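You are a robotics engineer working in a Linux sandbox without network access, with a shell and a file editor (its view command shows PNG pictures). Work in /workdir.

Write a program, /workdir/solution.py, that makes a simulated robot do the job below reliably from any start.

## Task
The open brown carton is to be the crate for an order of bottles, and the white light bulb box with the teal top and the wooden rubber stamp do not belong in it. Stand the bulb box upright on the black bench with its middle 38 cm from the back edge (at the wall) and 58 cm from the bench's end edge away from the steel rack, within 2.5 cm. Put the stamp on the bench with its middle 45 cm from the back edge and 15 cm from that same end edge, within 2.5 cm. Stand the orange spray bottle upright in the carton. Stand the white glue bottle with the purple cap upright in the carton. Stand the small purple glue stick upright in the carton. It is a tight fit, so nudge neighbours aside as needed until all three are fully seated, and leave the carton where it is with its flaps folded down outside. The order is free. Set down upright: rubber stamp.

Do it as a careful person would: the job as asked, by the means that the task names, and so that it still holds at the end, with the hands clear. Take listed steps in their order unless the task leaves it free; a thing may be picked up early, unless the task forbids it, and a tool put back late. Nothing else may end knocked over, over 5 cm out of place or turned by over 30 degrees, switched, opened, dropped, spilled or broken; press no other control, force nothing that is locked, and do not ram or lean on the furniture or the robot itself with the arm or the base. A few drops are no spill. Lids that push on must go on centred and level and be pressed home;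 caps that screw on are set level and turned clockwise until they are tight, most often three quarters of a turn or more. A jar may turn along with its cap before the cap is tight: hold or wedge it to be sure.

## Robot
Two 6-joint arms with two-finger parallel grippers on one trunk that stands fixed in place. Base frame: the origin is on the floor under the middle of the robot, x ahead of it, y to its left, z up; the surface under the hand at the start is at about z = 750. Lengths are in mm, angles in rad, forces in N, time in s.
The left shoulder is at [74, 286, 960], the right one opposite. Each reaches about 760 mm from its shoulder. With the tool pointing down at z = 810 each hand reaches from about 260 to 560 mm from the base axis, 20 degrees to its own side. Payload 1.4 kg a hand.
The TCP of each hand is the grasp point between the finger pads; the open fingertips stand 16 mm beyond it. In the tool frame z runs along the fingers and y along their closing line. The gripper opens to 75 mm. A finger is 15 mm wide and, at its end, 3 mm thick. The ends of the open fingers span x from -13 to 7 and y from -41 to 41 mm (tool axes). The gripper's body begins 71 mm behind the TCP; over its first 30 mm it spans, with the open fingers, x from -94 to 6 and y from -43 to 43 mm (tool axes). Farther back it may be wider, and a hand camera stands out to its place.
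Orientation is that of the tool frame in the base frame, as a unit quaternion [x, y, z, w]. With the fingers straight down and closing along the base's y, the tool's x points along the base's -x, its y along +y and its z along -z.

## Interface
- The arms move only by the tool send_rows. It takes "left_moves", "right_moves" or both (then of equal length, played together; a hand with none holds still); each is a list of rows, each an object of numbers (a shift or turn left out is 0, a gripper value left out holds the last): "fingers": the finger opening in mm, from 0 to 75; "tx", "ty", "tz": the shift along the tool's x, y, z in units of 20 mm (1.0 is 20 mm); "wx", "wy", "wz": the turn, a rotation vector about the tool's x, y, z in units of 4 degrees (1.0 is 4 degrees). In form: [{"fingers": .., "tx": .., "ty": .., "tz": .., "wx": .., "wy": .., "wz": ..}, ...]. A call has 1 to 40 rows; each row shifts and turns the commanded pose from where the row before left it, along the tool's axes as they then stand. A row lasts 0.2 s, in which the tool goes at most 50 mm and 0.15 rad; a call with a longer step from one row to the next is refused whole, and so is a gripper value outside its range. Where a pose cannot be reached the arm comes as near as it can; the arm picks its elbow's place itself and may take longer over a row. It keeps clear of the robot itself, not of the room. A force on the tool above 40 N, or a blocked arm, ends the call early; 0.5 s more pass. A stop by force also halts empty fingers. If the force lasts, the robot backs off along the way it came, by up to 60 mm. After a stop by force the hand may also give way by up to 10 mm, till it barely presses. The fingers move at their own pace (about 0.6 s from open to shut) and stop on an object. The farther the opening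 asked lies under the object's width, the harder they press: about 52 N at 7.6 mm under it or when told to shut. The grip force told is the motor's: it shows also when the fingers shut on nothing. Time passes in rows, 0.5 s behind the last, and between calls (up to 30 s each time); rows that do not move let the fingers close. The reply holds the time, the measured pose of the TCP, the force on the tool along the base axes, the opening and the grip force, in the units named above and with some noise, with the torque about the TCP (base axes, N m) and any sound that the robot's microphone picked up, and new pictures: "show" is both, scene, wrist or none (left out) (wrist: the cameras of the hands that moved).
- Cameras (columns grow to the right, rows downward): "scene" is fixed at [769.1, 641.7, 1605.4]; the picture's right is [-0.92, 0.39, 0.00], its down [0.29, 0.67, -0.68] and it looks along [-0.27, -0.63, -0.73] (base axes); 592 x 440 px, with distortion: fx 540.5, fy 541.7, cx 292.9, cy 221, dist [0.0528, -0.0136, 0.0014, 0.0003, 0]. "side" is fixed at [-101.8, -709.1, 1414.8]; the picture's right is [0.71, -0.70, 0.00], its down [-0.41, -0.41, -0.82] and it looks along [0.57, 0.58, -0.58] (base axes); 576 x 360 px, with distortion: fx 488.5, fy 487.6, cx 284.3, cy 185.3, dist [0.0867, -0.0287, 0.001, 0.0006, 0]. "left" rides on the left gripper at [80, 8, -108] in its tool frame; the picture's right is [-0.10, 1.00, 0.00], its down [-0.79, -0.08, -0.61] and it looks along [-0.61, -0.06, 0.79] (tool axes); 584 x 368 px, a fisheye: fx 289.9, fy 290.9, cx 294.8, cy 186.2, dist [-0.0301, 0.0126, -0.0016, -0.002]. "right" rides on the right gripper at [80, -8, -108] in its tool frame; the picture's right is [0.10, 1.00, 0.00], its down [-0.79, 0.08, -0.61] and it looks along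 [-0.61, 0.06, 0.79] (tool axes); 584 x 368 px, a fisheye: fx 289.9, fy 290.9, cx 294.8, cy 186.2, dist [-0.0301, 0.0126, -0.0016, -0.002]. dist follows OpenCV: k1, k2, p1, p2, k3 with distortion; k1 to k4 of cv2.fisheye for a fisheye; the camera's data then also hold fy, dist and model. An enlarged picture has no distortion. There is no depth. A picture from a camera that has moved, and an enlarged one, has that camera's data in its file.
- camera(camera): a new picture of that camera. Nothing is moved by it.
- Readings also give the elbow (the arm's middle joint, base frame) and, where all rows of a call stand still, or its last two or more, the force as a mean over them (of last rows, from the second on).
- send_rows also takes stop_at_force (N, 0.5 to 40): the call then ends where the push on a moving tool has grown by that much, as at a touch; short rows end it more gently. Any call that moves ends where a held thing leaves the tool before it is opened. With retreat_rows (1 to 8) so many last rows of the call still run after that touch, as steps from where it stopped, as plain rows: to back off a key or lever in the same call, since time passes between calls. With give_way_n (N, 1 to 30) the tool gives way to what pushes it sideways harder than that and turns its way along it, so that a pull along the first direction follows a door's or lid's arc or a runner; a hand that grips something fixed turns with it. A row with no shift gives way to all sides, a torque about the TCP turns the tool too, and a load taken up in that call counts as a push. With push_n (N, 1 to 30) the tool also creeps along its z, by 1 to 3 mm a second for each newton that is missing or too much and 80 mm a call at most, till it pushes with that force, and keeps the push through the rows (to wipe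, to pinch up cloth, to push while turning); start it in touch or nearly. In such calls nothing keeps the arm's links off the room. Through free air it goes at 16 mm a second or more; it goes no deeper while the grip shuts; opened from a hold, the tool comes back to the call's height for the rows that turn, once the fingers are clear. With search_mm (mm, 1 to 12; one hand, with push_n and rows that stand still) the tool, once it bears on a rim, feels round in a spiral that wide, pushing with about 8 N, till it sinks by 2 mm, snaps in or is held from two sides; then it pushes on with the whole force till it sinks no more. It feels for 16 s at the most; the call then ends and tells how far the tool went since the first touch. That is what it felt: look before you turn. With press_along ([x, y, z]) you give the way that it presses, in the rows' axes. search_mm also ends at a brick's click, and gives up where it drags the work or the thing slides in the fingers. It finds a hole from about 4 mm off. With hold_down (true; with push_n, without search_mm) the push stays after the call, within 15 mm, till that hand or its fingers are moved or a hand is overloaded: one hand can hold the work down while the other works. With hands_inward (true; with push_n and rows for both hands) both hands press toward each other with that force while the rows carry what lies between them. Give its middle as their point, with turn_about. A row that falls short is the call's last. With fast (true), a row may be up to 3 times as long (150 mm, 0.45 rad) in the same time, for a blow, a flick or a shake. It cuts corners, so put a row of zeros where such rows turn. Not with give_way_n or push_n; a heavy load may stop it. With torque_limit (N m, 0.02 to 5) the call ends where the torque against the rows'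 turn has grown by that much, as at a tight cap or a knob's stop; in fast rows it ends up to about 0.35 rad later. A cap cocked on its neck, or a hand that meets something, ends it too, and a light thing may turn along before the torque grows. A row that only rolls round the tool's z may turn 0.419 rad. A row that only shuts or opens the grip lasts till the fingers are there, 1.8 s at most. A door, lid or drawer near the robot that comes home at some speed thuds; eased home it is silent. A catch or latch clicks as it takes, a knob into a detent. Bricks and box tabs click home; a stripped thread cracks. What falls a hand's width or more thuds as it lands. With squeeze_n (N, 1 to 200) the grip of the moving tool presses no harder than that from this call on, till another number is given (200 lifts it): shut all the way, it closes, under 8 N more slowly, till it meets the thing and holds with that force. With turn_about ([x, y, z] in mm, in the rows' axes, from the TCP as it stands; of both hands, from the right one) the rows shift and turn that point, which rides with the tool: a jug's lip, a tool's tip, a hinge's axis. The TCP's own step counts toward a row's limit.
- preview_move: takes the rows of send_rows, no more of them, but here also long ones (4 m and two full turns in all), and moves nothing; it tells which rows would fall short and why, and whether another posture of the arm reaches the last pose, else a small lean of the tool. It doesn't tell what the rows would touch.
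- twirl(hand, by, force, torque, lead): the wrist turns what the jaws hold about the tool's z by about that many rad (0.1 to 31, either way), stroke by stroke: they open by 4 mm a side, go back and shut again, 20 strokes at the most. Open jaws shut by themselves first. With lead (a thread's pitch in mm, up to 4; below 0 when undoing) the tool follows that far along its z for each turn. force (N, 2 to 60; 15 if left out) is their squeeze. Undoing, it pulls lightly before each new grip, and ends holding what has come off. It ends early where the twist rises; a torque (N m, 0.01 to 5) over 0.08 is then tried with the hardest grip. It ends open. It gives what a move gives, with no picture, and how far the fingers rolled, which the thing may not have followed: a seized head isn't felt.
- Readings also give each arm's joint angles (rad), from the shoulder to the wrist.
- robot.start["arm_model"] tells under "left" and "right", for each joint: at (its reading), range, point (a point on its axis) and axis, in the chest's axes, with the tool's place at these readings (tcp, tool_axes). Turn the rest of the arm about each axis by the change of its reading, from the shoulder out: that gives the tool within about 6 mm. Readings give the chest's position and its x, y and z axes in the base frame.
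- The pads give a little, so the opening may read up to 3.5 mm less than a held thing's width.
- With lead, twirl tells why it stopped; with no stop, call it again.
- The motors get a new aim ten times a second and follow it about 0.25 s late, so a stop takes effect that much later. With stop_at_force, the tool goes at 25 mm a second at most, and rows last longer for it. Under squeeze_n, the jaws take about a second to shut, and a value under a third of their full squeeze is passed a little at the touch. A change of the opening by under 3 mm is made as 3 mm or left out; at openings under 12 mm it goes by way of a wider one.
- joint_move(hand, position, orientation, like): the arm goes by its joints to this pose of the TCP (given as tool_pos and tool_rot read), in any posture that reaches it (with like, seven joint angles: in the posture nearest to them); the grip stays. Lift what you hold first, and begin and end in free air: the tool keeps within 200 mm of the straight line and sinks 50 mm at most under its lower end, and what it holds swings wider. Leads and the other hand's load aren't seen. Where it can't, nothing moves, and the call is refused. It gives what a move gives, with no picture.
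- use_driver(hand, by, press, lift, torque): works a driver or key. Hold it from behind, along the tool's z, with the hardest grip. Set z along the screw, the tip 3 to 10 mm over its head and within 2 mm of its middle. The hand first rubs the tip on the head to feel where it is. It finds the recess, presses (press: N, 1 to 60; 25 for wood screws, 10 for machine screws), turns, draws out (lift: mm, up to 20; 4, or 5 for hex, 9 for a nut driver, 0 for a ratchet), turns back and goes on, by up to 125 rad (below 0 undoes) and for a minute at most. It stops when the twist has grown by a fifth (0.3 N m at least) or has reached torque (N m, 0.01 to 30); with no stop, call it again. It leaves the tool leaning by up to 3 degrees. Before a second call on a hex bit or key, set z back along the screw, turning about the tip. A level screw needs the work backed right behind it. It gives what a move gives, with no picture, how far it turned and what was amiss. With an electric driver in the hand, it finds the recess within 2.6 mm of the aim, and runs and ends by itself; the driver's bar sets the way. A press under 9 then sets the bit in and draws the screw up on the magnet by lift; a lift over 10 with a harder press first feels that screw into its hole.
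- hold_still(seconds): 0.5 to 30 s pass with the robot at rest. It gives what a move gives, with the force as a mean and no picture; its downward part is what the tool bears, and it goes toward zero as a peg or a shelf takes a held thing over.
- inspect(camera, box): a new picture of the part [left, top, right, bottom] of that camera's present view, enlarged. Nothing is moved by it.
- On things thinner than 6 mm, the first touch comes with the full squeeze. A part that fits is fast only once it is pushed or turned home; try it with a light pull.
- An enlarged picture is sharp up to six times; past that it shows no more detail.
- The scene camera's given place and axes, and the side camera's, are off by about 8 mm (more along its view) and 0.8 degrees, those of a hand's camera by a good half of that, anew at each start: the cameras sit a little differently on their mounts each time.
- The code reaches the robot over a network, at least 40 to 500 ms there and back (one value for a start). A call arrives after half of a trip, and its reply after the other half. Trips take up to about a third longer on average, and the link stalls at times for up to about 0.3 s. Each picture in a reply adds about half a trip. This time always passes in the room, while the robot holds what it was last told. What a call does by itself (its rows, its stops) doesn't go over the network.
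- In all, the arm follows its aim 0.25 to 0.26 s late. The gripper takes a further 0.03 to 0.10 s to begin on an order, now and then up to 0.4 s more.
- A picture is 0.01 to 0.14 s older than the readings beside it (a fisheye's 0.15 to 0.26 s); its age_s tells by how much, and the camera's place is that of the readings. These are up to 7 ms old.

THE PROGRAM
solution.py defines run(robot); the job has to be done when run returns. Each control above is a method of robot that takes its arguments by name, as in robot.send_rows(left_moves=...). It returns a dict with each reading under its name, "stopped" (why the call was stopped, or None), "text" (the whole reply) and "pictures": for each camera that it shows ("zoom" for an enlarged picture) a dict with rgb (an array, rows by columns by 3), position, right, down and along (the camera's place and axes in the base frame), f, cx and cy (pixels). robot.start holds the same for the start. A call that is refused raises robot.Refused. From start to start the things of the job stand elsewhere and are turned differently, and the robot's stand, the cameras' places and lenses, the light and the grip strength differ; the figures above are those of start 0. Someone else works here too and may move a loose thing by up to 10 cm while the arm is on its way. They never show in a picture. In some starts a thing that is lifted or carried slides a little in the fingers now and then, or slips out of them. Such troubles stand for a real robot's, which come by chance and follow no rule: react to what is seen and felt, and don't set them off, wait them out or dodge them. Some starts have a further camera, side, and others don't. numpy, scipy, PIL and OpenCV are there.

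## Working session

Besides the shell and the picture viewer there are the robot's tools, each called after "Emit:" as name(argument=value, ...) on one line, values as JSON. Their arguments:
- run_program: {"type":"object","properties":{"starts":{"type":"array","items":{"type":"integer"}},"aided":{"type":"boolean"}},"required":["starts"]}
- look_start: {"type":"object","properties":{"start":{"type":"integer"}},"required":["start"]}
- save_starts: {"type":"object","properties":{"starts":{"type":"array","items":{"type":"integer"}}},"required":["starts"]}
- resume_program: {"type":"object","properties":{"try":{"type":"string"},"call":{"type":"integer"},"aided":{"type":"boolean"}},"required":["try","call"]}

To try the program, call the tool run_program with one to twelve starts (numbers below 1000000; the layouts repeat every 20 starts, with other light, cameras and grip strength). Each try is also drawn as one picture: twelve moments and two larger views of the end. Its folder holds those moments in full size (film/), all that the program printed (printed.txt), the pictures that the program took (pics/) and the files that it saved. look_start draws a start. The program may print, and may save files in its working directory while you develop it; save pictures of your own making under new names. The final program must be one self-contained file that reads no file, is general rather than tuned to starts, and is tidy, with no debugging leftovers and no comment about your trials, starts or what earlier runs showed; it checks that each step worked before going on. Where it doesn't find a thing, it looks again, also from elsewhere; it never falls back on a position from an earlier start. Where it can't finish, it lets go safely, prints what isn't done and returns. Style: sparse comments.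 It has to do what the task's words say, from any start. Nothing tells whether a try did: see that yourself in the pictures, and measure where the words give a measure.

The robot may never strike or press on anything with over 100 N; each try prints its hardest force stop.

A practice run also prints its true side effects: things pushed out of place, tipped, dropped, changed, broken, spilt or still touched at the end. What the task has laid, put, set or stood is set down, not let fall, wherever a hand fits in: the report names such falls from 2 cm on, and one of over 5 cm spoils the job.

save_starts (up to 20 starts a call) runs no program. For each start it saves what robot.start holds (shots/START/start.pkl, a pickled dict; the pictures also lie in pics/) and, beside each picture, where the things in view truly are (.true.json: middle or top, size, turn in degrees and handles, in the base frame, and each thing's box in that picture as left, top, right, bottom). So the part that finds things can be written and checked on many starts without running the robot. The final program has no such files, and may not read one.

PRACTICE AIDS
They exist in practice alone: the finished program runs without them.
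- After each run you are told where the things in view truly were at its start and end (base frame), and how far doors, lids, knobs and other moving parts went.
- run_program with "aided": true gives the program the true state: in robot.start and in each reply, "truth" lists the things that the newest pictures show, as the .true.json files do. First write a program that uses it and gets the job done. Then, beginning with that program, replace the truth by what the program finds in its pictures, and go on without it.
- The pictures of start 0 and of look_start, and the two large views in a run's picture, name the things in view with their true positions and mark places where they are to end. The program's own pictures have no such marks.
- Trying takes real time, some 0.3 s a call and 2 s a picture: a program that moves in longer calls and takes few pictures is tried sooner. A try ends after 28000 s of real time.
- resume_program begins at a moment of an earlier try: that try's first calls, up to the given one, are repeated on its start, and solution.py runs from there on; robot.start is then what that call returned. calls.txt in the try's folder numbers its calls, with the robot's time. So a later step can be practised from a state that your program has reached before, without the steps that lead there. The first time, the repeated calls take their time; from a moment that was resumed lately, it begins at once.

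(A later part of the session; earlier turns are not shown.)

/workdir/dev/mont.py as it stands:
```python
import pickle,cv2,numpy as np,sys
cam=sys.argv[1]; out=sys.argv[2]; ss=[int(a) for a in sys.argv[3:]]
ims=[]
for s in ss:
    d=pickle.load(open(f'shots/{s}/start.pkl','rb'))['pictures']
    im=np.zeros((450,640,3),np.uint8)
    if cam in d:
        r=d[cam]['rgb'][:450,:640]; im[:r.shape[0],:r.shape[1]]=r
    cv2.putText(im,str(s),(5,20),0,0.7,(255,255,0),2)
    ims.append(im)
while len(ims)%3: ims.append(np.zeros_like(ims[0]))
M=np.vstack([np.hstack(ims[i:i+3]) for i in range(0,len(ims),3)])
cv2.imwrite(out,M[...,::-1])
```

View /workdir/dev/m1.png

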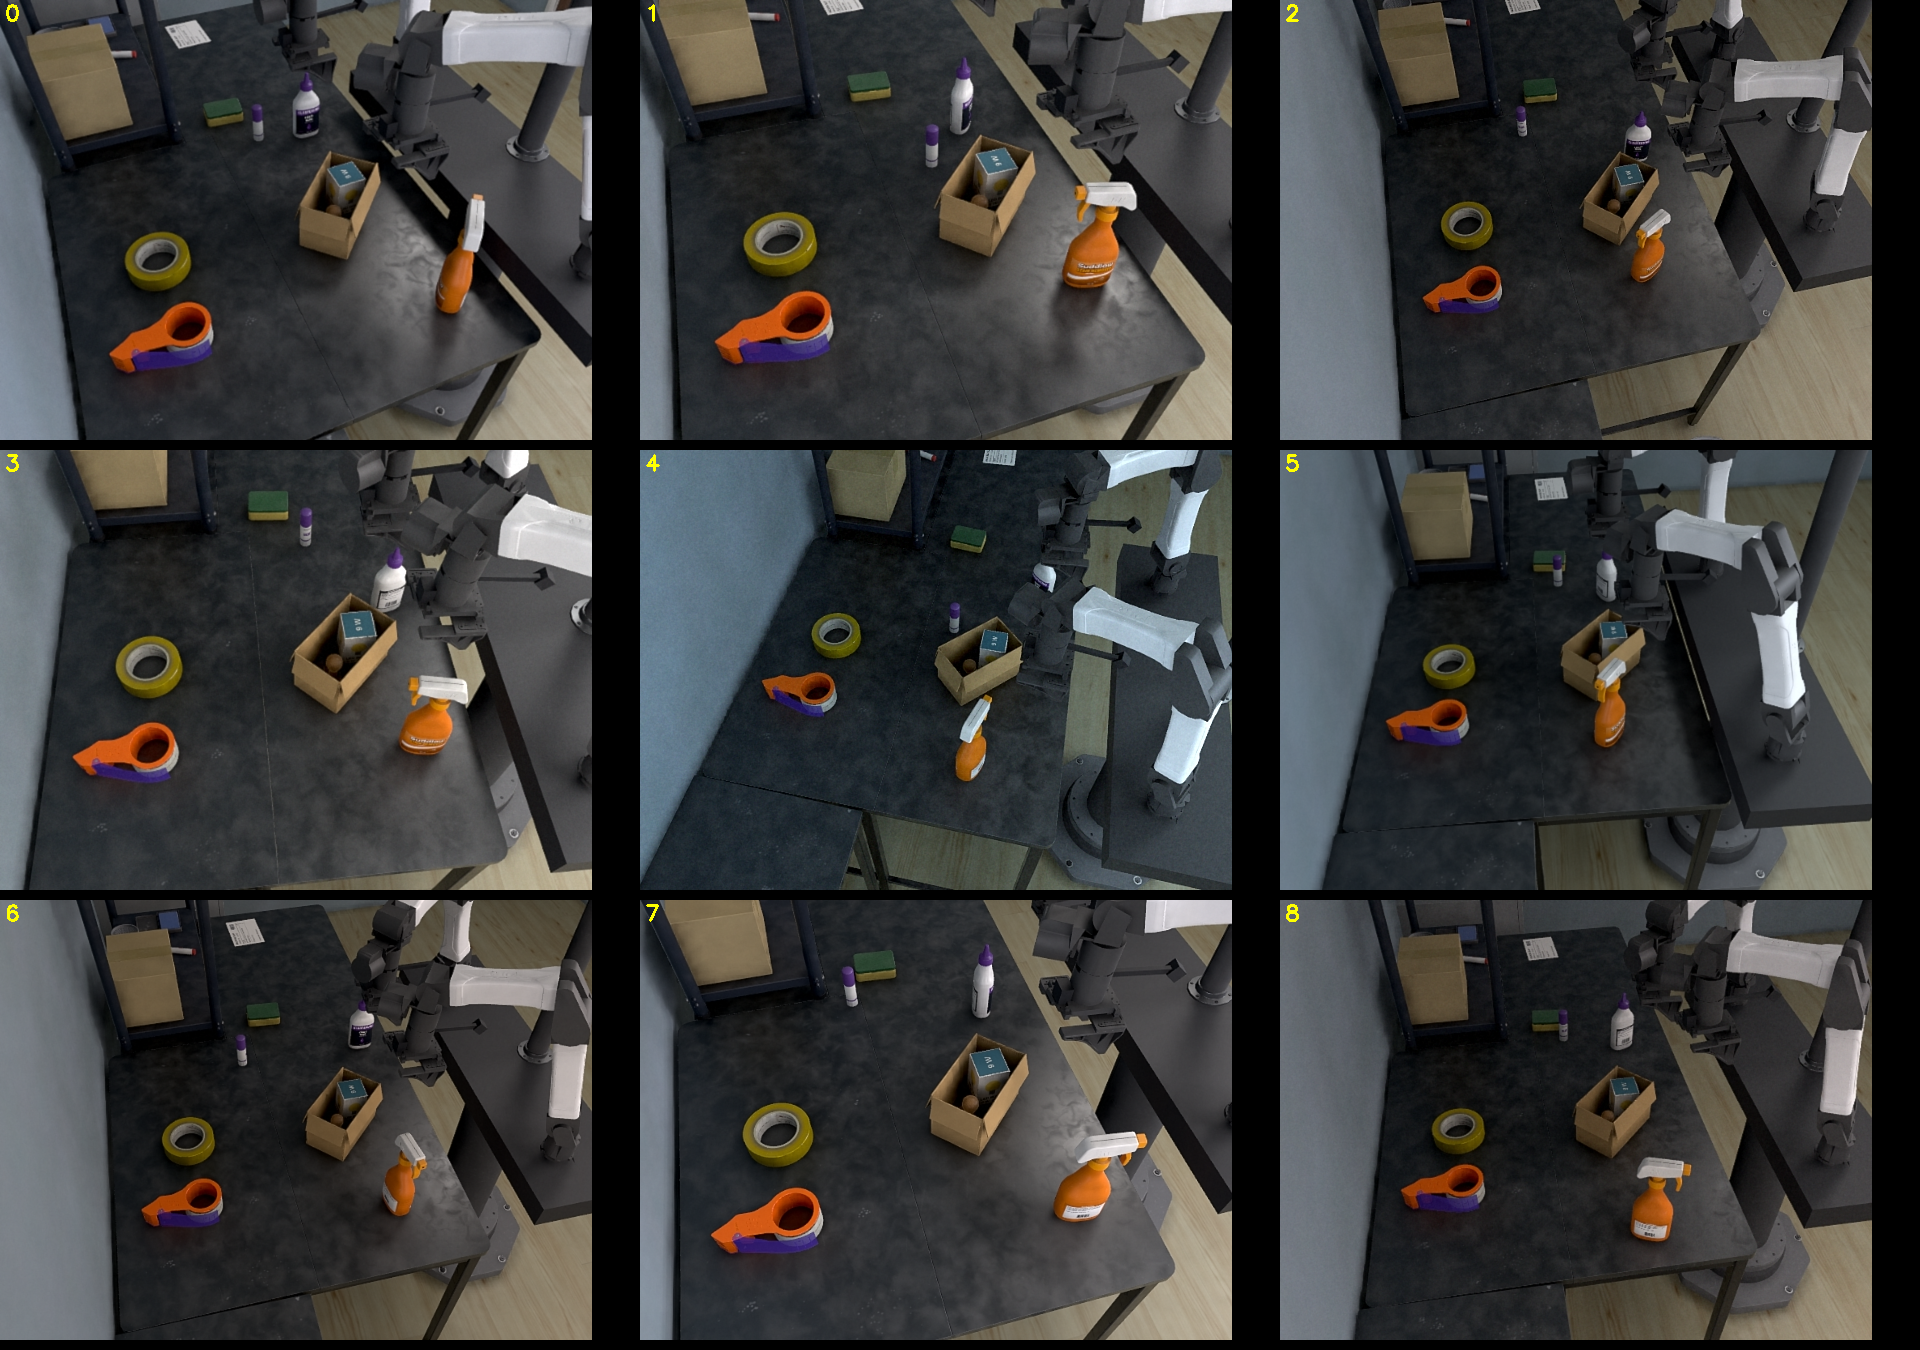

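View /workdir/dev/m2.png

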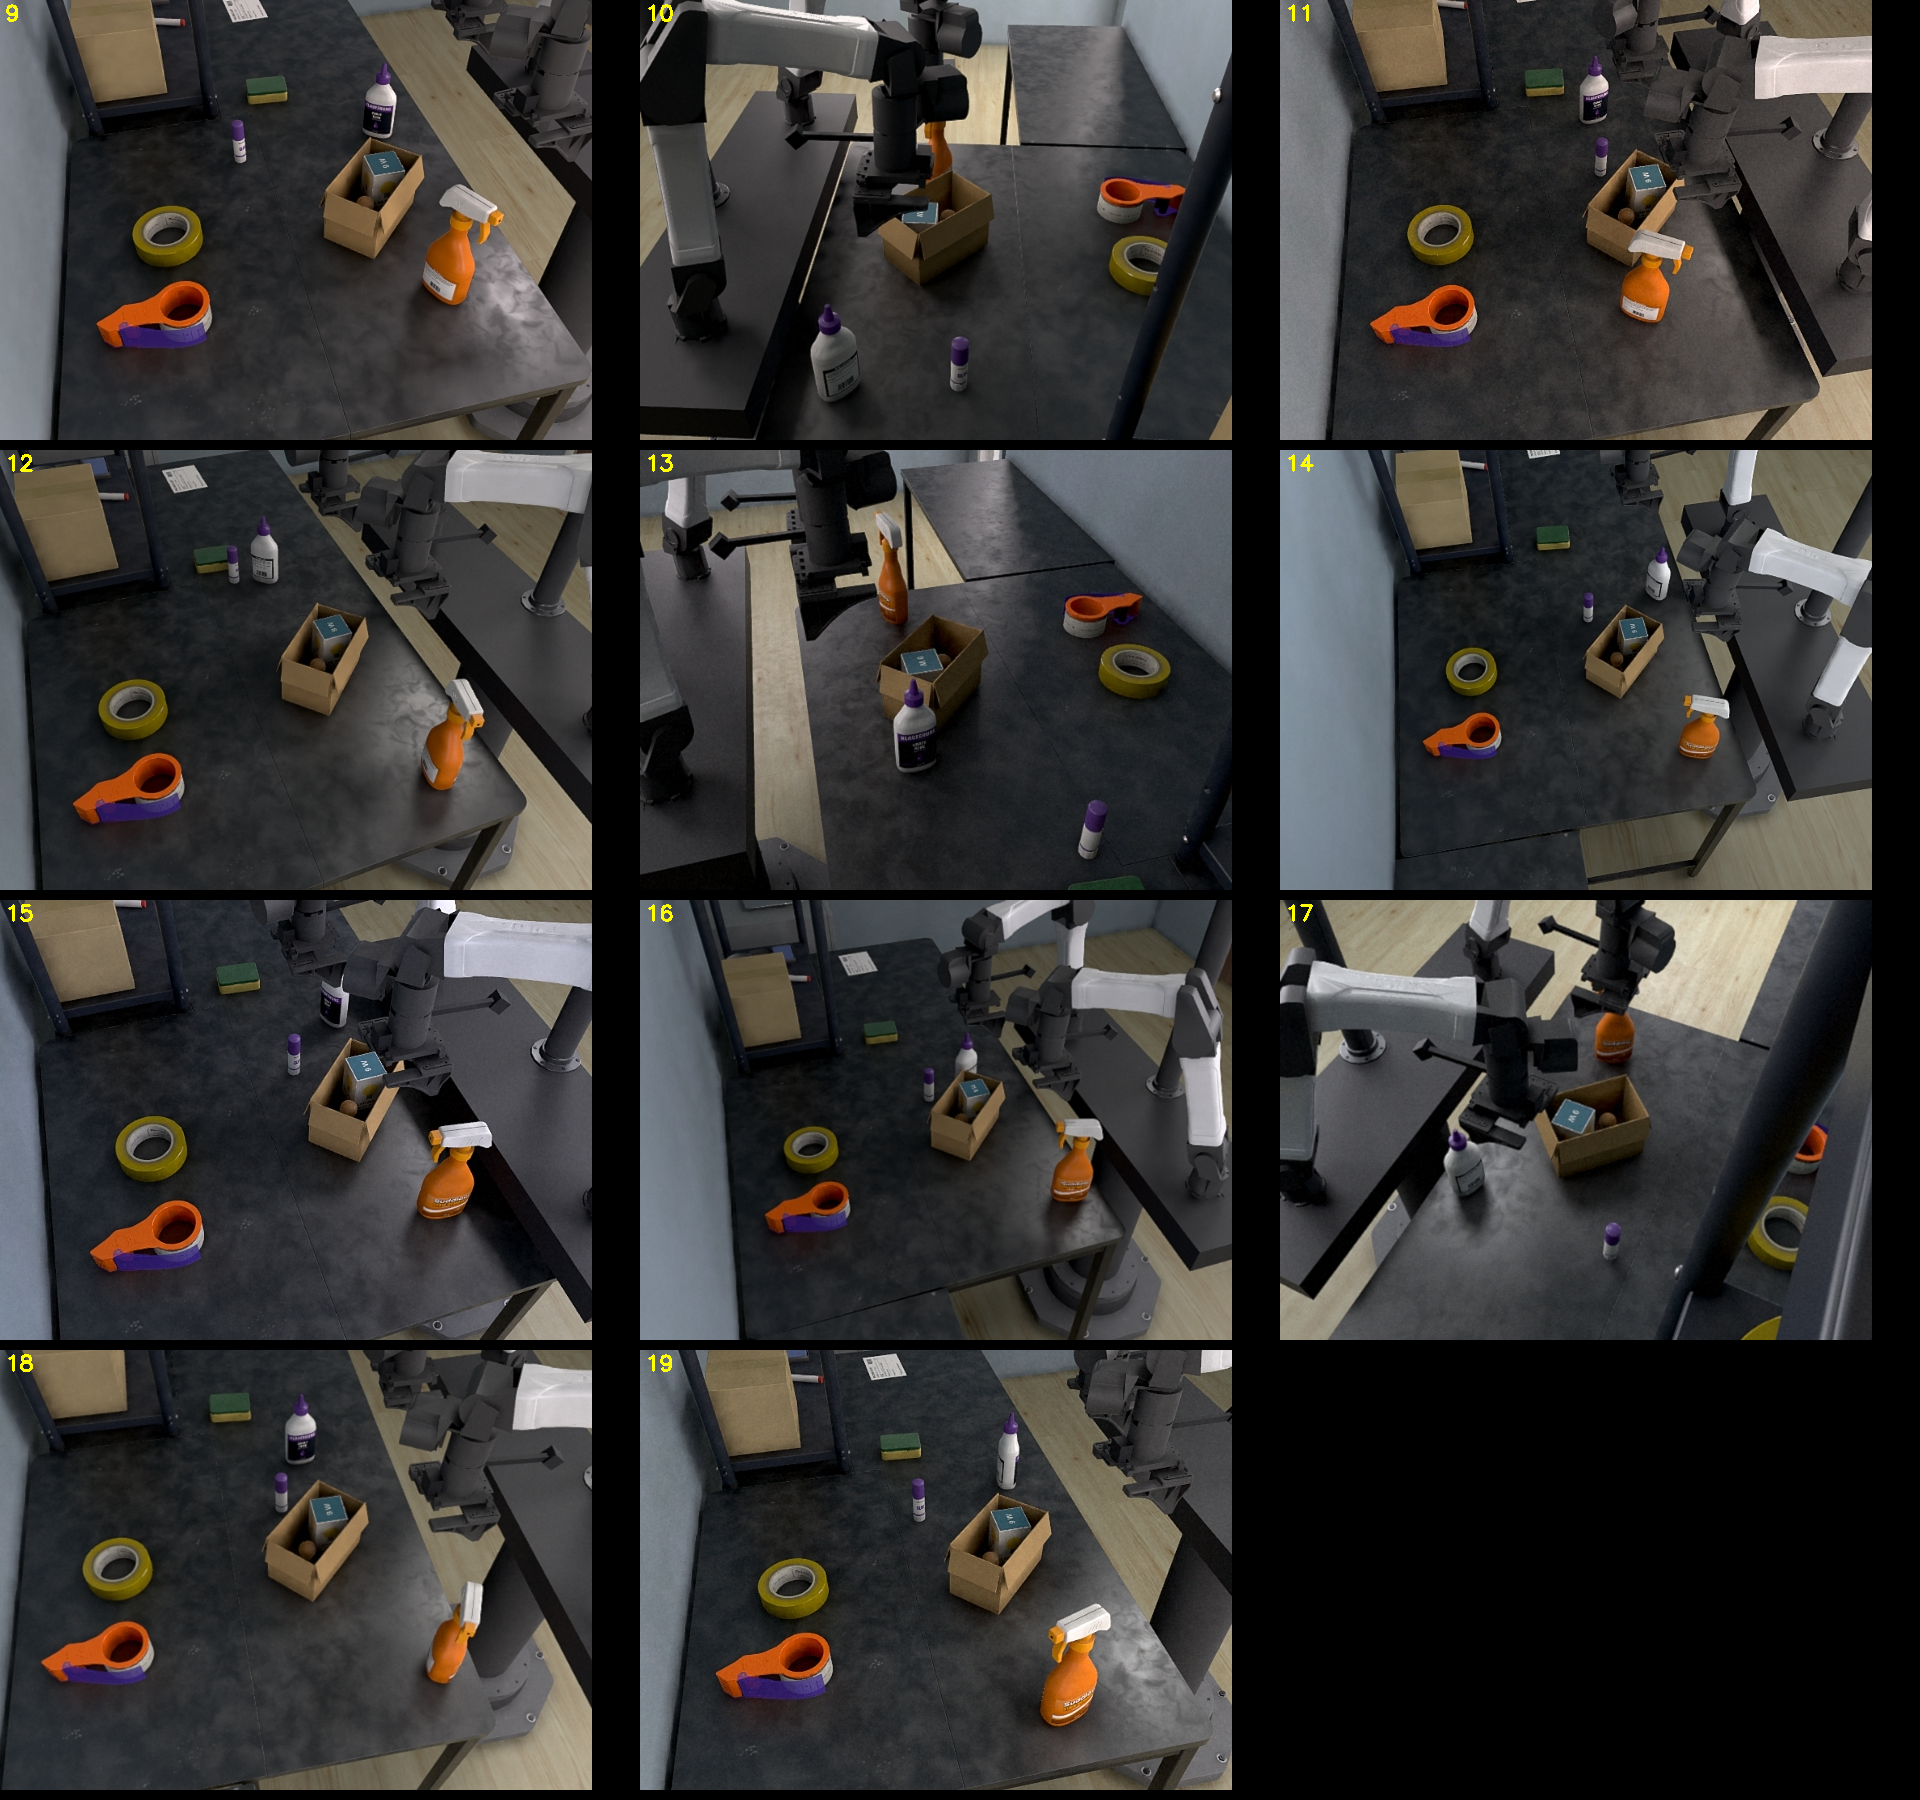

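```bash
cd /workdir; python3 dev/mont.py side dev/m1.png 0 1 2 3 4 9 10 13 17; python3 dev/mont.py left dev/m2.png 1 2 7 9 15 19
```

```text
(no output)
```

View /workdir/dev/m1.png

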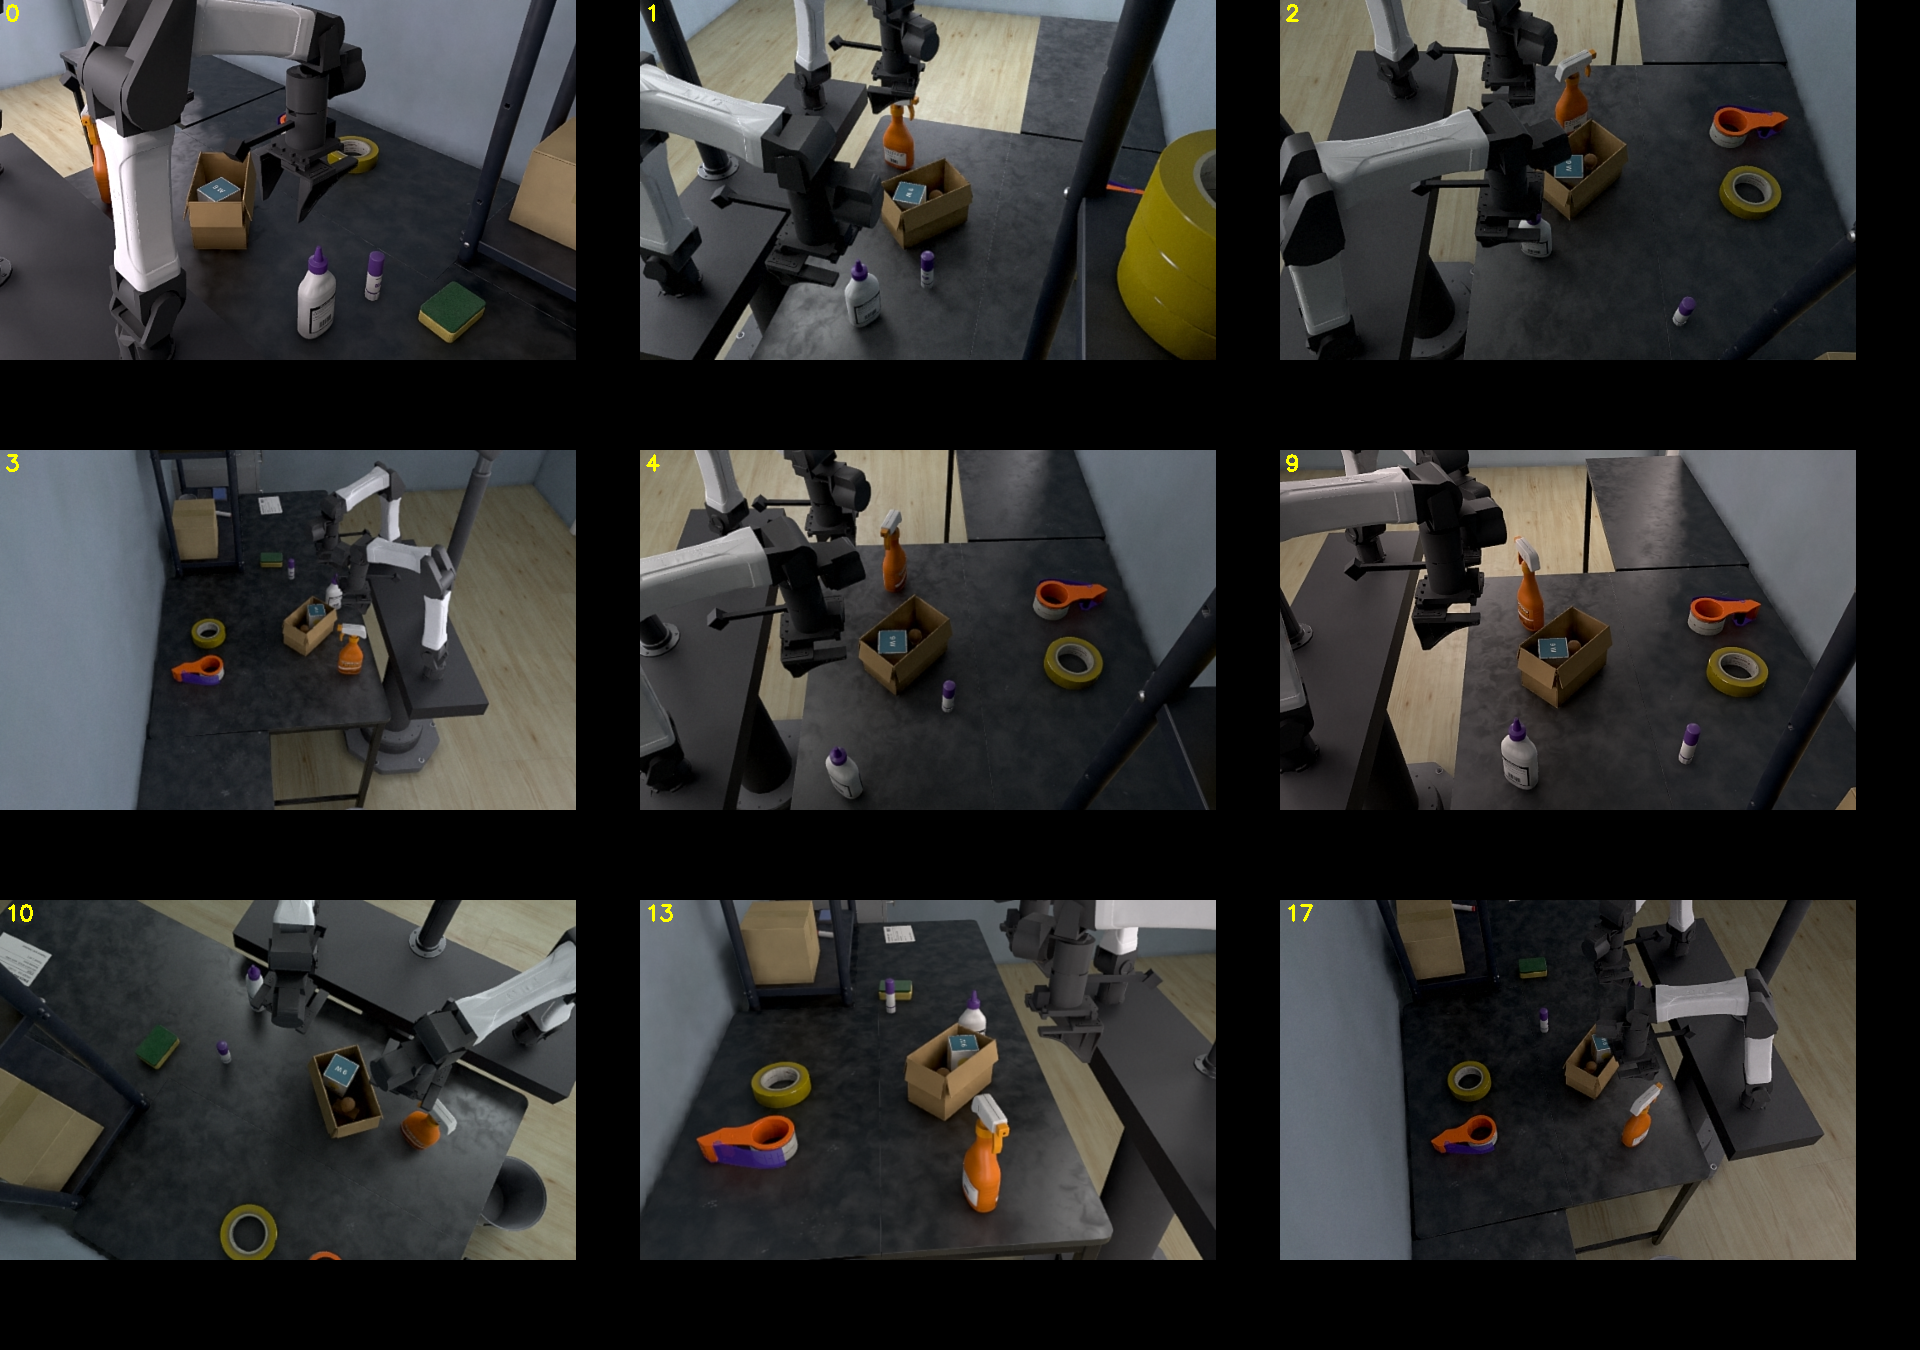

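View /workdir/dev/m2.png

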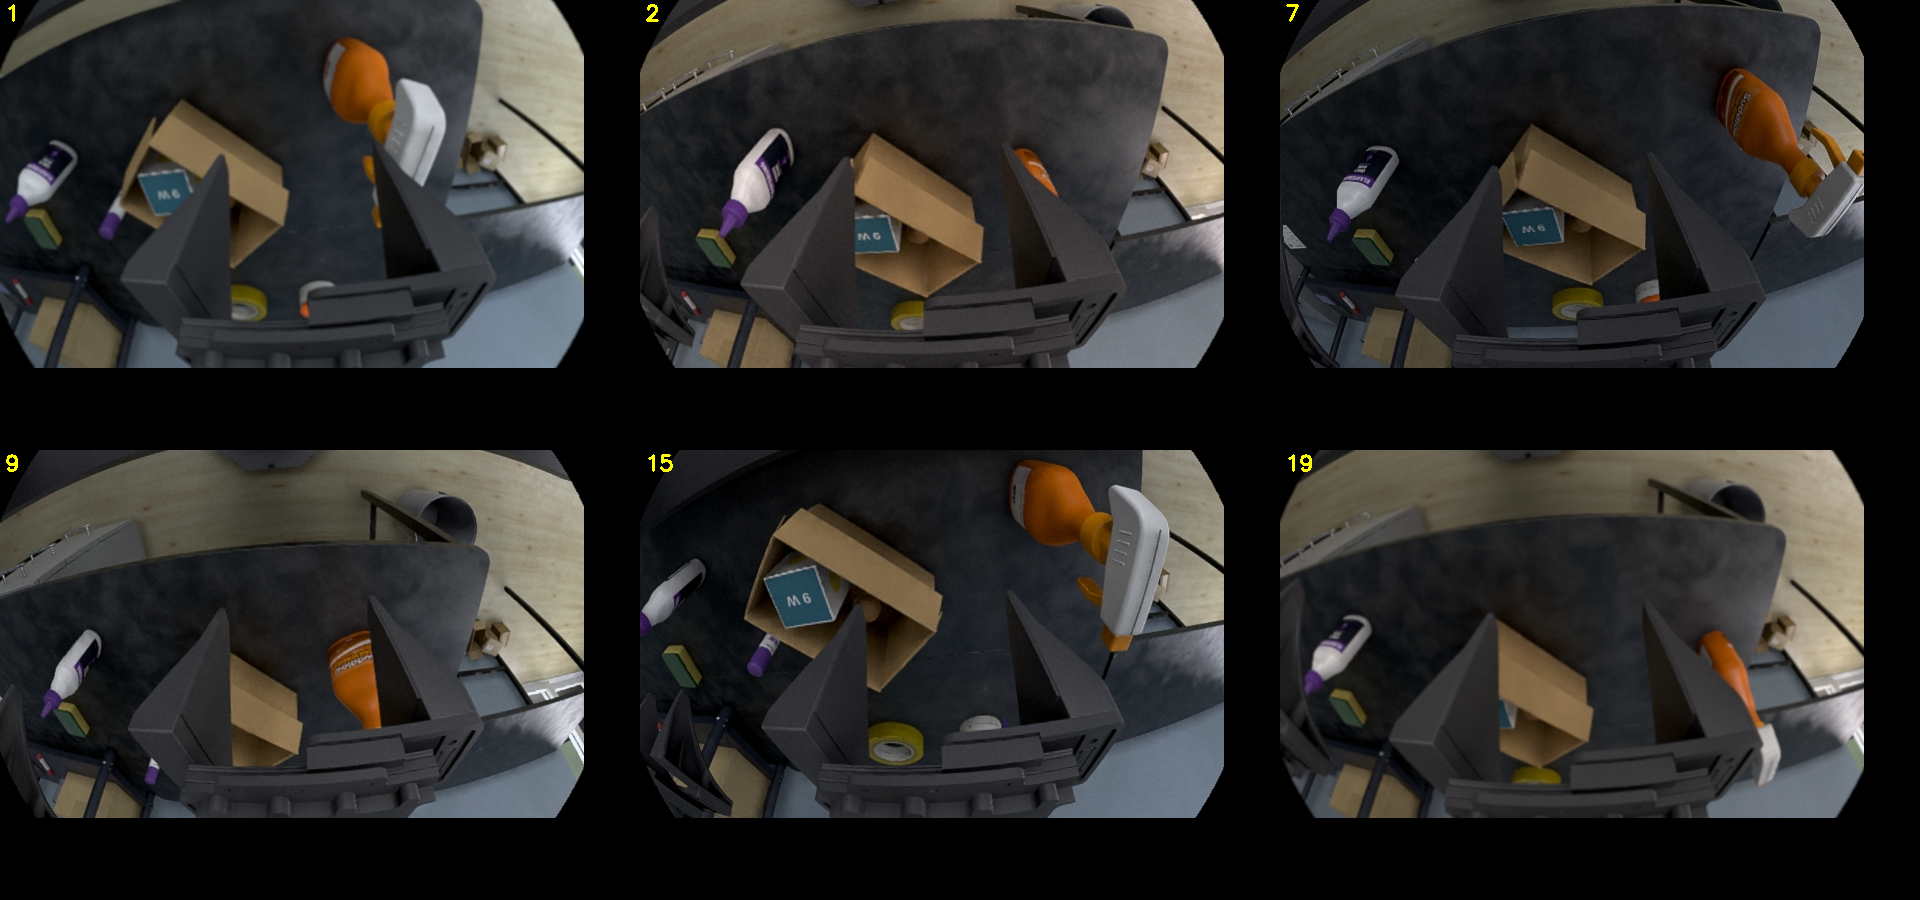

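```bash
cd /workdir; cat > solution.py <<'E'
import numpy as np, pickle, time
def run(robot):
    s=robot.start
    print([k for k in s])
    for t in s['truth']: print(t)
    out={}
    for t in s['truth']:
        pass
    r=robot.inspect(camera='scene',box=[300,140,440,260]); print(r['text']); print({k:(v if k!='rgb' else v.shape) for k,v in r['pictures']['zoom'].items()})
    r=robot.inspect(camera='scene',box=[400,170,540,300])
    r=robot.inspect(camera='scene',box=[270,50,370,180])
    r=robot.inspect(camera='scene',box=[380,40,560,200])
    r=robot.inspect(camera='side',box=[100,140,260,310])
    r=robot.inspect(camera='left',box=[100,80,400,300]); print({k:(v if k!='rgb' else v.shape) for k,v in r['pictures']['zoom'].items()})
    r=robot.inspect(camera='left',box=[0,0,584,368]); print({k:(v if k!='rgb' else v.shape) for k,v in r['pictures']['zoom'].items()})
    for i in range(3):
        r=robot.send_rows(right_moves=[{}]*2); print(r['text'])
    r=robot.send_rows(right_moves=[{'tz':-1}]*3); print(r['text'])
    r=robot.send_rows(right_moves=[{'tz':1}]*3); print(r['text'])
    r=robot.preview_move(right_moves=[{'tx':-20}]); print(r)
E
```

```text
(no output)
```

Emit:
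run_program(starts=[1], aided=true)

```text
start 1: the program ran to its end; ended at 6 s after 13 calls; force stops 0; side effects: none; picture: runs/002_start1/film.png
truly, at the start (base frame, mm): light bulb box middle [402.0, 22.0, 808.0], turned -90.0 degrees; black bench top top [710.0, 40.0, 750.0], turned -90.0 degrees; rubber stamp middle [451.0, 71.0, 792.0], turned -90.0 degrees; small spray bottle middle [320.0, 239.0, 862.0], turned 166.0 degrees; glue bottle middle [376.0, -227.0, 837.0], turned -126.0 degrees; glue stick middle [478.0, -126.0, 798.0], turned -12.0 degrees; small spray bottle trigger middle [350.0, 232.0, 930.0], turned to -0.0 degrees (shut 0.0, open 20.0); order carton left flap middle [389.0, 91.0, 846.0], turned to 255.0 degrees (shut 0.0, open 125.0); order carton front flap middle [364.0, -16.0, 843.0], turned to 255.0 degrees (shut 0.0, open 125.0); order carton back flap middle [496.0, 116.0, 843.0], turned to 255.0 degrees (shut 0.0, open 125.0); order carton middle [430.0, 50.0, 810.0], turned -45.0 degrees; order carton right flap middle [471.0, 9.0, 846.0], turned to 255.0 degrees (shut 0.0, open 125.0); sponge middle [540.0, -415.0, 766.0]
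truly, at the end (base frame, mm): light bulb box middle [402.0, 22.0, 808.0], turned -90.0 degrees; black bench top top [710.0, 40.0, 750.0], turned -90.0 degrees; rubber stamp middle [451.0, 71.0, 792.0], turned -90.0 degrees; small spray bottle middle [320.0, 239.0, 862.0], turned 166.0 degrees; glue bottle middle [376.0, -227.0, 837.0], turned -126.0 degrees; glue stick middle [478.0, -126.0, 798.0], turned -12.0 degrees; small spray bottle trigger middle [350.0, 232.0, 930.0], turned to -0.0 degrees (shut 0.0, open 20.0); order carton left flap middle [389.0, 91.0, 846.0], turned to 255.0 degrees (shut 0.0, open 125.0); order carton front flap middle [364.0, -16.0, 843.0], turned to 255.0 degrees (shut 0.0, open 125.0); order carton back flap middle [496.0, 116.0, 843.0], turned to 255.0 degrees (shut 0.0, open 125.0); order carton middle [430.0, 50.0, 810.0], turned -45.0 degrees; order carton right flap middle [471.0, 9.0, 846.0], turned to 255.0 degrees (shut 0.0, open 125.0); sponge middle [540.0, -415.0, 766.0]
truly, parts that move: small spray bottle trigger turns from 0 (shut) to 20 (open) degrees: -0 at the start, -0 to -0 on the way, -0 at the end; order carton left flap turns from 0 (shut) to 125 (open) degrees: 255 at the start, 255 to 255 on the way, 255 at the end; order carton front flap turns from 0 (shut) to 125 (open) degrees: 255 at the start, 255 to 255 on the way, 255 at the end; order carton back flap turns from 0 (shut) to 125 (open) degrees: 255 at the start, 255 to 255 on the way, 255 at the end; order carton right flap turns from 0 (shut) to 125 (open) degrees: 255 at the start, 255 to 255 on the way, 255 at the end
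from here)', 'right hand would fall short': 'row 1 (row 1: joint 4 at its end (1 is at the shoulder); short by 251.0 mm and 0.0 rad; no clear posture reaches the last pose from here)', 'truth': [{'name': 'light bulb box', 'centre': [402.0, 22.0, 808.0], 'size': [60.0, 60.0, 109.0], 'yaw': -90.0, 'tilt': 0, 'foot_top_z': [753.0, 863.0]}, {'name': 'black bench top', 'top': [710.0, 40.0, 750.0], 'size': [740.0, 480.0], 'yaw': -90.0}, {'name': 'rubber stamp', 'centre': [451.0, 71.0, 792.0], 'size': [62.0, 32.0, 78.0], 'yaw': -90.0, 'tilt': 0, 'foot_top_z': [753.0, 831.0], 'handles': [[451.0, 71.0, 814.0]]}, {'name': 'small spray bottle', 'centre': [320.0, 239.0, 862.0], 'size': [99.0, 52.0, 225.0], 'yaw': 166.0, 'tilt': 0, 'foot_top_z': [750.0, 975.0]}, {'name': 'glue bottle', 'centre': [376.0, -227.0, 837.0], 'size': [66.0, 42.0, 175.0], 'yaw': -126.0, 'tilt': 0, 'foot_top_z': [750.0, 925.0]}, {'name': 'glue stick', 'centre': [478.0, -126.0, 798.0], 'size': [25.0, 24.0, 97.0], 'yaw': -12.0, 'tilt': 0, 'foot_top_z': [750.0, 847.0]}, {'name': 'small spray bottle trigger', 'centre': [350.0, 232.0, 930.0], 'handles': [[357.0, 230.0, 925.0]], 'moves': 'turns', 'axis': [0.24, 0.97, 0.0], 'pivot': [346.0, 233.0, 953.0], 'now': -0.0, 'shut_open': [0.0, 20.0]}, {'name': 'order carton left flap', 'centre': [389.0, 91.0, 846.0], 'handles': [[385.0, 95.0, 828.0]], 'moves': 'turns', 'axis': [-0.71, -0.71, 0.0], 'pivot': [393.0, 87.0, 871.0], 'now': 255.0, 'shut_open': [0.0, 125.0]}, {'name': 'order carton front flap', 'centre': [364.0, -16.0, 843.0], 'handles': [[361.0, -19.0, 824.0]], 'moves': 'turns', 'axis': [0.71, -0.71, 0.0], 'pivot': [368.0, -12.0, 868.0], 'now': 255.0, 'shut_open': [0.0, 125.0]}, {'name': 'order carton back flap', 'centre': [496.0, 116.0, 843.0], 'handles': [[499.0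, 119.0, 824.0]], 'moves': 'turns', 'axis': [-0.71, 0.71, 0.0], 'pivot': [492.0, 112.0, 868.0], 'now': 255.0, 'shut_open': [0.0, 125.0]}, {'name': 'order carton', 'centre': [430.0, 50.0, 810.0], 'size': [105.0, 175.0, 120.0], 'yaw': -45.0, 'tilt': 0, 'foot_top_z': [750.0, 870.0]}, {'name': 'order carton right flap', 'centre': [471.0, 9.0, 846.0], 'handles': [[475.0, 5.0, 828.0]], 'moves': 'turns', 'axis': [0.71, 0.71, 0.0], 'pivot': [467.0, 13.0, 871.0], 'now': 255.0, 'shut_open': [0.0, 125.0]}, {'name': 'sponge', 'centre': [540.0, -415.0, 766.0], 'corners': [[587.0, -389.0, 753.0], [498.0, -381.0, 753.0], [493.0, -441.0, 753.0], [582.0, -449.0, 767.0]], 'top_z': 782.0}], 'pictures': {}}
```

```bash
cd /workdir; ls runs/002_start1 runs/002_start1/*/; cat runs/002_start1/calls.txt | cut -c1-200; grep -v "^{'name" runs/002_start1/printed.txt | cut -c1-600 | head -120
```

```text
runs/002_start1:
calls.txt
film
film.png
pics
printed.txt
solution.py

runs/002_start1/film/:
00_0s.png
01_0s.png
02_0s.png
03_6s.png
04_6s.png
05_6s.png
06_6s.png
07_6s.png
08_6s.png
09_6s.png
10_6s.png
11_6s.png

runs/002_start1/pics/:
000_left.json
000_left.png
000_right.json
000_right.png
000_scene.json
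000_scene.png
000_side.json
000_side.png
001_zoom.json
001_zoom.png
002_zoom.json
002_zoom.png
003_zoom.json
003_zoom.png
004_zoom.json
004_zoom.png
005_zoom.json
005_zoom.png
006_zoom.json
006_zoom.png
007_zoom.json
007_zoom.png
1 0.1 s inspect
2 0.1 s inspect
3 0.2 s inspect
4 0.3 s inspect
5 0.4 s inspect
6 0.4 s inspect
7 0.5 s inspect
8 1.5 s send_rows
9 2.5 s send_rows
10 3.4 s send_rows
11 4.4 s send_rows
12 5.5 s send_rows
13 5.6 s preview_move
['stopped', 'text', 't', 'left_tool_pos', 'left_tool_rot', 'left_wrist_force', 'left_moment', 'left_grip_width', 'left_grasp_force', 'left_joint angles', 'left_elbow', 'right_tool_pos', 'right_tool_rot', 'right_wrist_force', 'right_moment', 'right_grip_width', 'right_grasp_force', 'right_joint angles', 'right_elbow', 'chest position', 'chest axes', 'truth', 'pictures', 'arm_model']
3.71 times; it has an f, cx and cy of its own
{'position': array([ 781.5,  763.7, 1605.4]), 'right': array([-0.9514,  0.3081,  0.    ]), 'down': array([ 0.227 ,  0.7009, -0.6762]), 'along': array([-0.2083, -0.6433, -0.7367]), 'f': 2178.6, 'cx': 10.8, 'cy': 299.6, 'age_s': 0.111, 'rgb': (444, 592, 3)}
{'position': array([ 212.7,  169.7, 1107.3]), 'right': array([1.003e-01, 9.950e-01, 2.000e-04]), 'down': array([ 0.7817, -0.079 ,  0.6186]), 'along': array([ 0.6155, -0.062 , -0.7857]), 'f': 457.8, 'cx': 398.2, 'cy': 283.0, 'age_s': 0.239, 'rgb': (584, 584, 3)}
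{'position': array([ 212.7,  169.7, 1107.3]), 'right': array([1.003e-01, 9.950e-01, 2.000e-04]), 'down': array([ 0.7817, -0.079 ,  0.6186]), 'along': array([ 0.6155, -0.062 , -0.7857]), 'f': 136.1, 'cx': 291.8, 'cy': 291.8, 'age_s': 0.229, 'rgb': (584, 584, 3)}
t: 1.5
left_tool_pos: [293.3, 162.2, 1001.1]
left_tool_rot: [0.001, 1.0, 0.0, 0.004]
left_wrist_force: [-0.3, 0.7, -1.2]
left_mean force: [0.27, -0.15, -0.1]
left_moment: [-0.03, -0.01, -0.01]
left_grip_width: 75.0
left_grasp_force: 0.0
left_joint angles: [0.464, 0.138, 0.0, 1.592, 1.403, 1.574, 0.463]
left_elbow: [110.1, 275.2, 1222.1]
right_tool_pos: [307.9, -300.5, 1000.7]
right_tool_rot: [0.0, 1.0, 0.005, 0.008]
right_wrist_force: [-0.9, 0.3, 0.0]
right_mean force: [-0.13, 0.06, -0.05]
right_moment: [0.0, -0.01, 0.0]
right_grip_width: 75.0
right_grasp_force: 0.0
right_joint angles: [-0.007, 0.065, 0.0, 1.676, 1.388, 1.56, -0.007]
right_elbow: [96.9, -300.0, 1223.0]
right joints allow a turn about the tool's z of: [2.094, -2.094]
chest position: [0.1, -0.1, 959.9]
chest axes: [[1.0, 0.0, 0.0], [0.0, 1.0, 0.0], [0.0, 0.0, 1.0]]
t: 2.5
left_tool_pos: [293.3, 162.2, 1001.1]
left_tool_rot: [0.001, 1.0, 0.0, 0.004]
left_wrist_force: [-0.6, -0.8, 0.9]
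left_mean force: [0.17, 0.17, -0.14]
left_moment: [0.01, -0.04, -0.02]
left_grip_width: 75.0
left_grasp_force: 0.0
left_joint angles: [0.464, 0.138, 0.0, 1.592, 1.403, 1.574, 0.463]
left_elbow: [110.1, 275.2, 1222.1]
right_tool_pos: [307.9, -300.5, 1000.7]
right_tool_rot: [0.0, 1.0, 0.005, 0.008]
right_wrist_force: [0.0, -0.1, 0.2]
right_mean force: [-0.18, -0.4, -0.08]
right_moment: [0.06, 0.01, -0.01]
right_grip_width: 75.0
right_grasp_force: 0.1
right_joint angles: [-0.007, 0.065, 0.0, 1.676, 1.388, 1.56, -0.007]
right_elbow: [96.9, -300.0, 1223.0]
right joints allow a turn about the tool's z of: [2.094, -2.094]
chest position: [0.1, -0.1, 959.9]
chest axes: [[1.0, 0.0, 0.0], [0.0, 1.0, 0.0], [0.0, 0.0, 1.0]]
t: 3.4
left_tool_pos: [293.3, 162.2, 1001.1]
left_tool_rot: [0.001, 1.0, 0.0, 0.004]
left_wrist_force: [-0.6, 0.1, -0.4]
left_mean force: [0.0, 0.08, -0.01]
left_moment: [-0.03, 0.02, 0.0]
left_grip_width: 75.0
left_grasp_force: 0.1
left_joint angles: [0.464, 0.138, 0.0, 1.592, 1.403, 1.574, 0.463]
left_elbow: [110.1, 275.2, 1222.1]
right_tool_pos: [307.9, -300.5, 1000.7]
right_tool_rot: [0.0, 1.0, 0.005, 0.008]
right_wrist_force: [-0.7, -0.4, 0.6]
right_mean force: [0.16, -0.16, -0.31]
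right_moment: [0.01, -0.01, -0.01]
right_grip_width: 75.0
right_grasp_force: 0.1
right_joint angles: [-0.007, 0.065, 0.0, 1.676, 1.388, 1.56, -0.007]
right_elbow: [96.9, -300.0, 1223.0]
right joints allow a turn about the tool's z of: [2.094, -2.094]
chest position: [0.1, -0.1, 959.9]
chest axes: [[1.0, 0.0, 0.0], [0.0, 1.0, 0.0], [0.0, 0.0, 1.0]]
t: 4.4
left_tool_pos: [293.3, 162.2, 1001.1]
left_tool_rot: [0.001, 1.0, 0.0, 0.004]
left_wrist_force: [0.1, 0.1, 0.3]
left_moment: [-0.02, 0.01, 0.01]
left_grip_width: 75.0
left_grasp_force: 0.2
left_joint angles: [0.464, 0.138, 0.0, 1.592, 1.403, 1.574, 0.463]
left_elbow: [110.1, 275.2, 1222.1]
right_tool_pos: [310.5, -300.6, 1035.2]
right_tool_rot: [0.001, 1.0, 0.005, 0.017]
right_wrist_force: [-5.5, 0.0, -4.6]
right_moment: [0.0, -0.18, -0.03]
right_grip_width: 75.0
right_grasp_force: 0.0
right_joint angles: [-0.009, 0.075, 0.0, 1.522, 1.51, 1.56, -0.007]
right_elbow: [100.1, -300.0, 1223.0]
right hand out of reach, approached as far as the arm can: row 2 (row 2: joint 4 at its end (1 is at the shoulder); short by 4.0 mm and 0.0 rad)
right joints allow a turn about the tool's z of: [2.094, -2.094]
chest position: [0.1, -0.1, 959.9]
chest axes: [[1.0, 0.0, 0.0], [0.0, 1.0, 0.0], [0.0, 0.0, 1.0]]
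t: 5.5
left_tool_pos: [293.3, 162.2, 1001.1]
left_tool_rot: [0.001, 1.0, 0.0, 0.004]
left_wrist_force: [0.2, -0.3, 0.4]
left_moment: [-0.03, -0.02, -0.01]
left_grip_width: 75.0
left_grasp_force: 0.0
left_joint angles: [0.464, 0.138, 0.0, 1.592, 1.403, 1.574, 0.463]
left_elbow: [110.1, 275.2, 1222.1]
right_tool_pos: [310.2, -300.7, 977.0]
right_tool_rot: [0.001, 1.0, 0.005, 0.006]
right_wrist_force: [3.2, -0.4, 1.8]
right_moment: [0.01, 0.06, 0.01]
right_grip_width: 75.0
right_grasp_force: 0.1
right_joint angles: [-0.009, 0.072, 0.0, 1.759, 1.297, 1.56, -0.007]
right_elbow: [99.0, -300.1, 1223.0]
right joints allow a turn about the tool's z of: [2.094, -2.094]
chest position: [0.1, -0.1, 959.9]
chest axes: [[1.0, 0.0, 0.0], [0.0, 1.0, 0.0], [0.0, 0.0, 1.0]]
{'stopped': None, 'text': 'right hand would fall short: row 1 (row 1: joint 4 at its end (1 is at the shoulder); short by 251.0 mm and 0.0 rad; no clear posture reaches the last pose from here)', 'right hand would fall short': 'row 1 (row 1: joint 4 at its end (1 is at the shoulder); short by 251.0 mm and 0.0 rad; no clear posture reaches the last pose from here)', 'truth': [{'name': 'light bulb box', 'centre': [402.0, 22.0, 808.0], 'size': [60.0, 60.0, 109.0], 'yaw': -90.0, 'tilt': 0, 'foot_top_z': [753.0, 863.0]}, {'name': 'black bench top', 'top': [710.0, 40.0, 750.0], 'size': [740.0, 480.0
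```

```bash
cd /workdir; cat > dev/tile.py <<'E'
import cv2,numpy as np,sys
# tile.py out cols scale files...
out=sys.argv[1]; cols=int(sys.argv[2]); sc=float(sys.argv[3])
ims=[cv2.imread(f) for f in sys.argv[4:]]
ims=[cv2.resize(i,None,fx=sc,fy=sc,interpolation=cv2.INTER_AREA if sc<1 else cv2.INTER_CUBIC) for i in ims]
H=max(i.shape[0] for i in ims); W=max(i.shape[1] for i in ims)
P=[]
for i,f in zip(ims,sys.argv[4:]):
    p=np.zeros((H,W,3),np.uint8); p[:i.shape[0],:i.shape[1]]=i
    cv2.putText(p,f.split('/')[-1][:-4],(3,14),0,0.45,(0,255,255),1); P.append(p)
while len(P)%cols: P.append(np.zeros_like(P[0]))
cv2.imwrite(out,np.vstack([np.hstack(P[i:i+cols]) for i in range(0,len(P),cols)]))
E
python3 dev/tile.py dev/t.png 3 1 runs/002_start1/pics/00[1-6]_zoom.png
```

```text
(no output)
```

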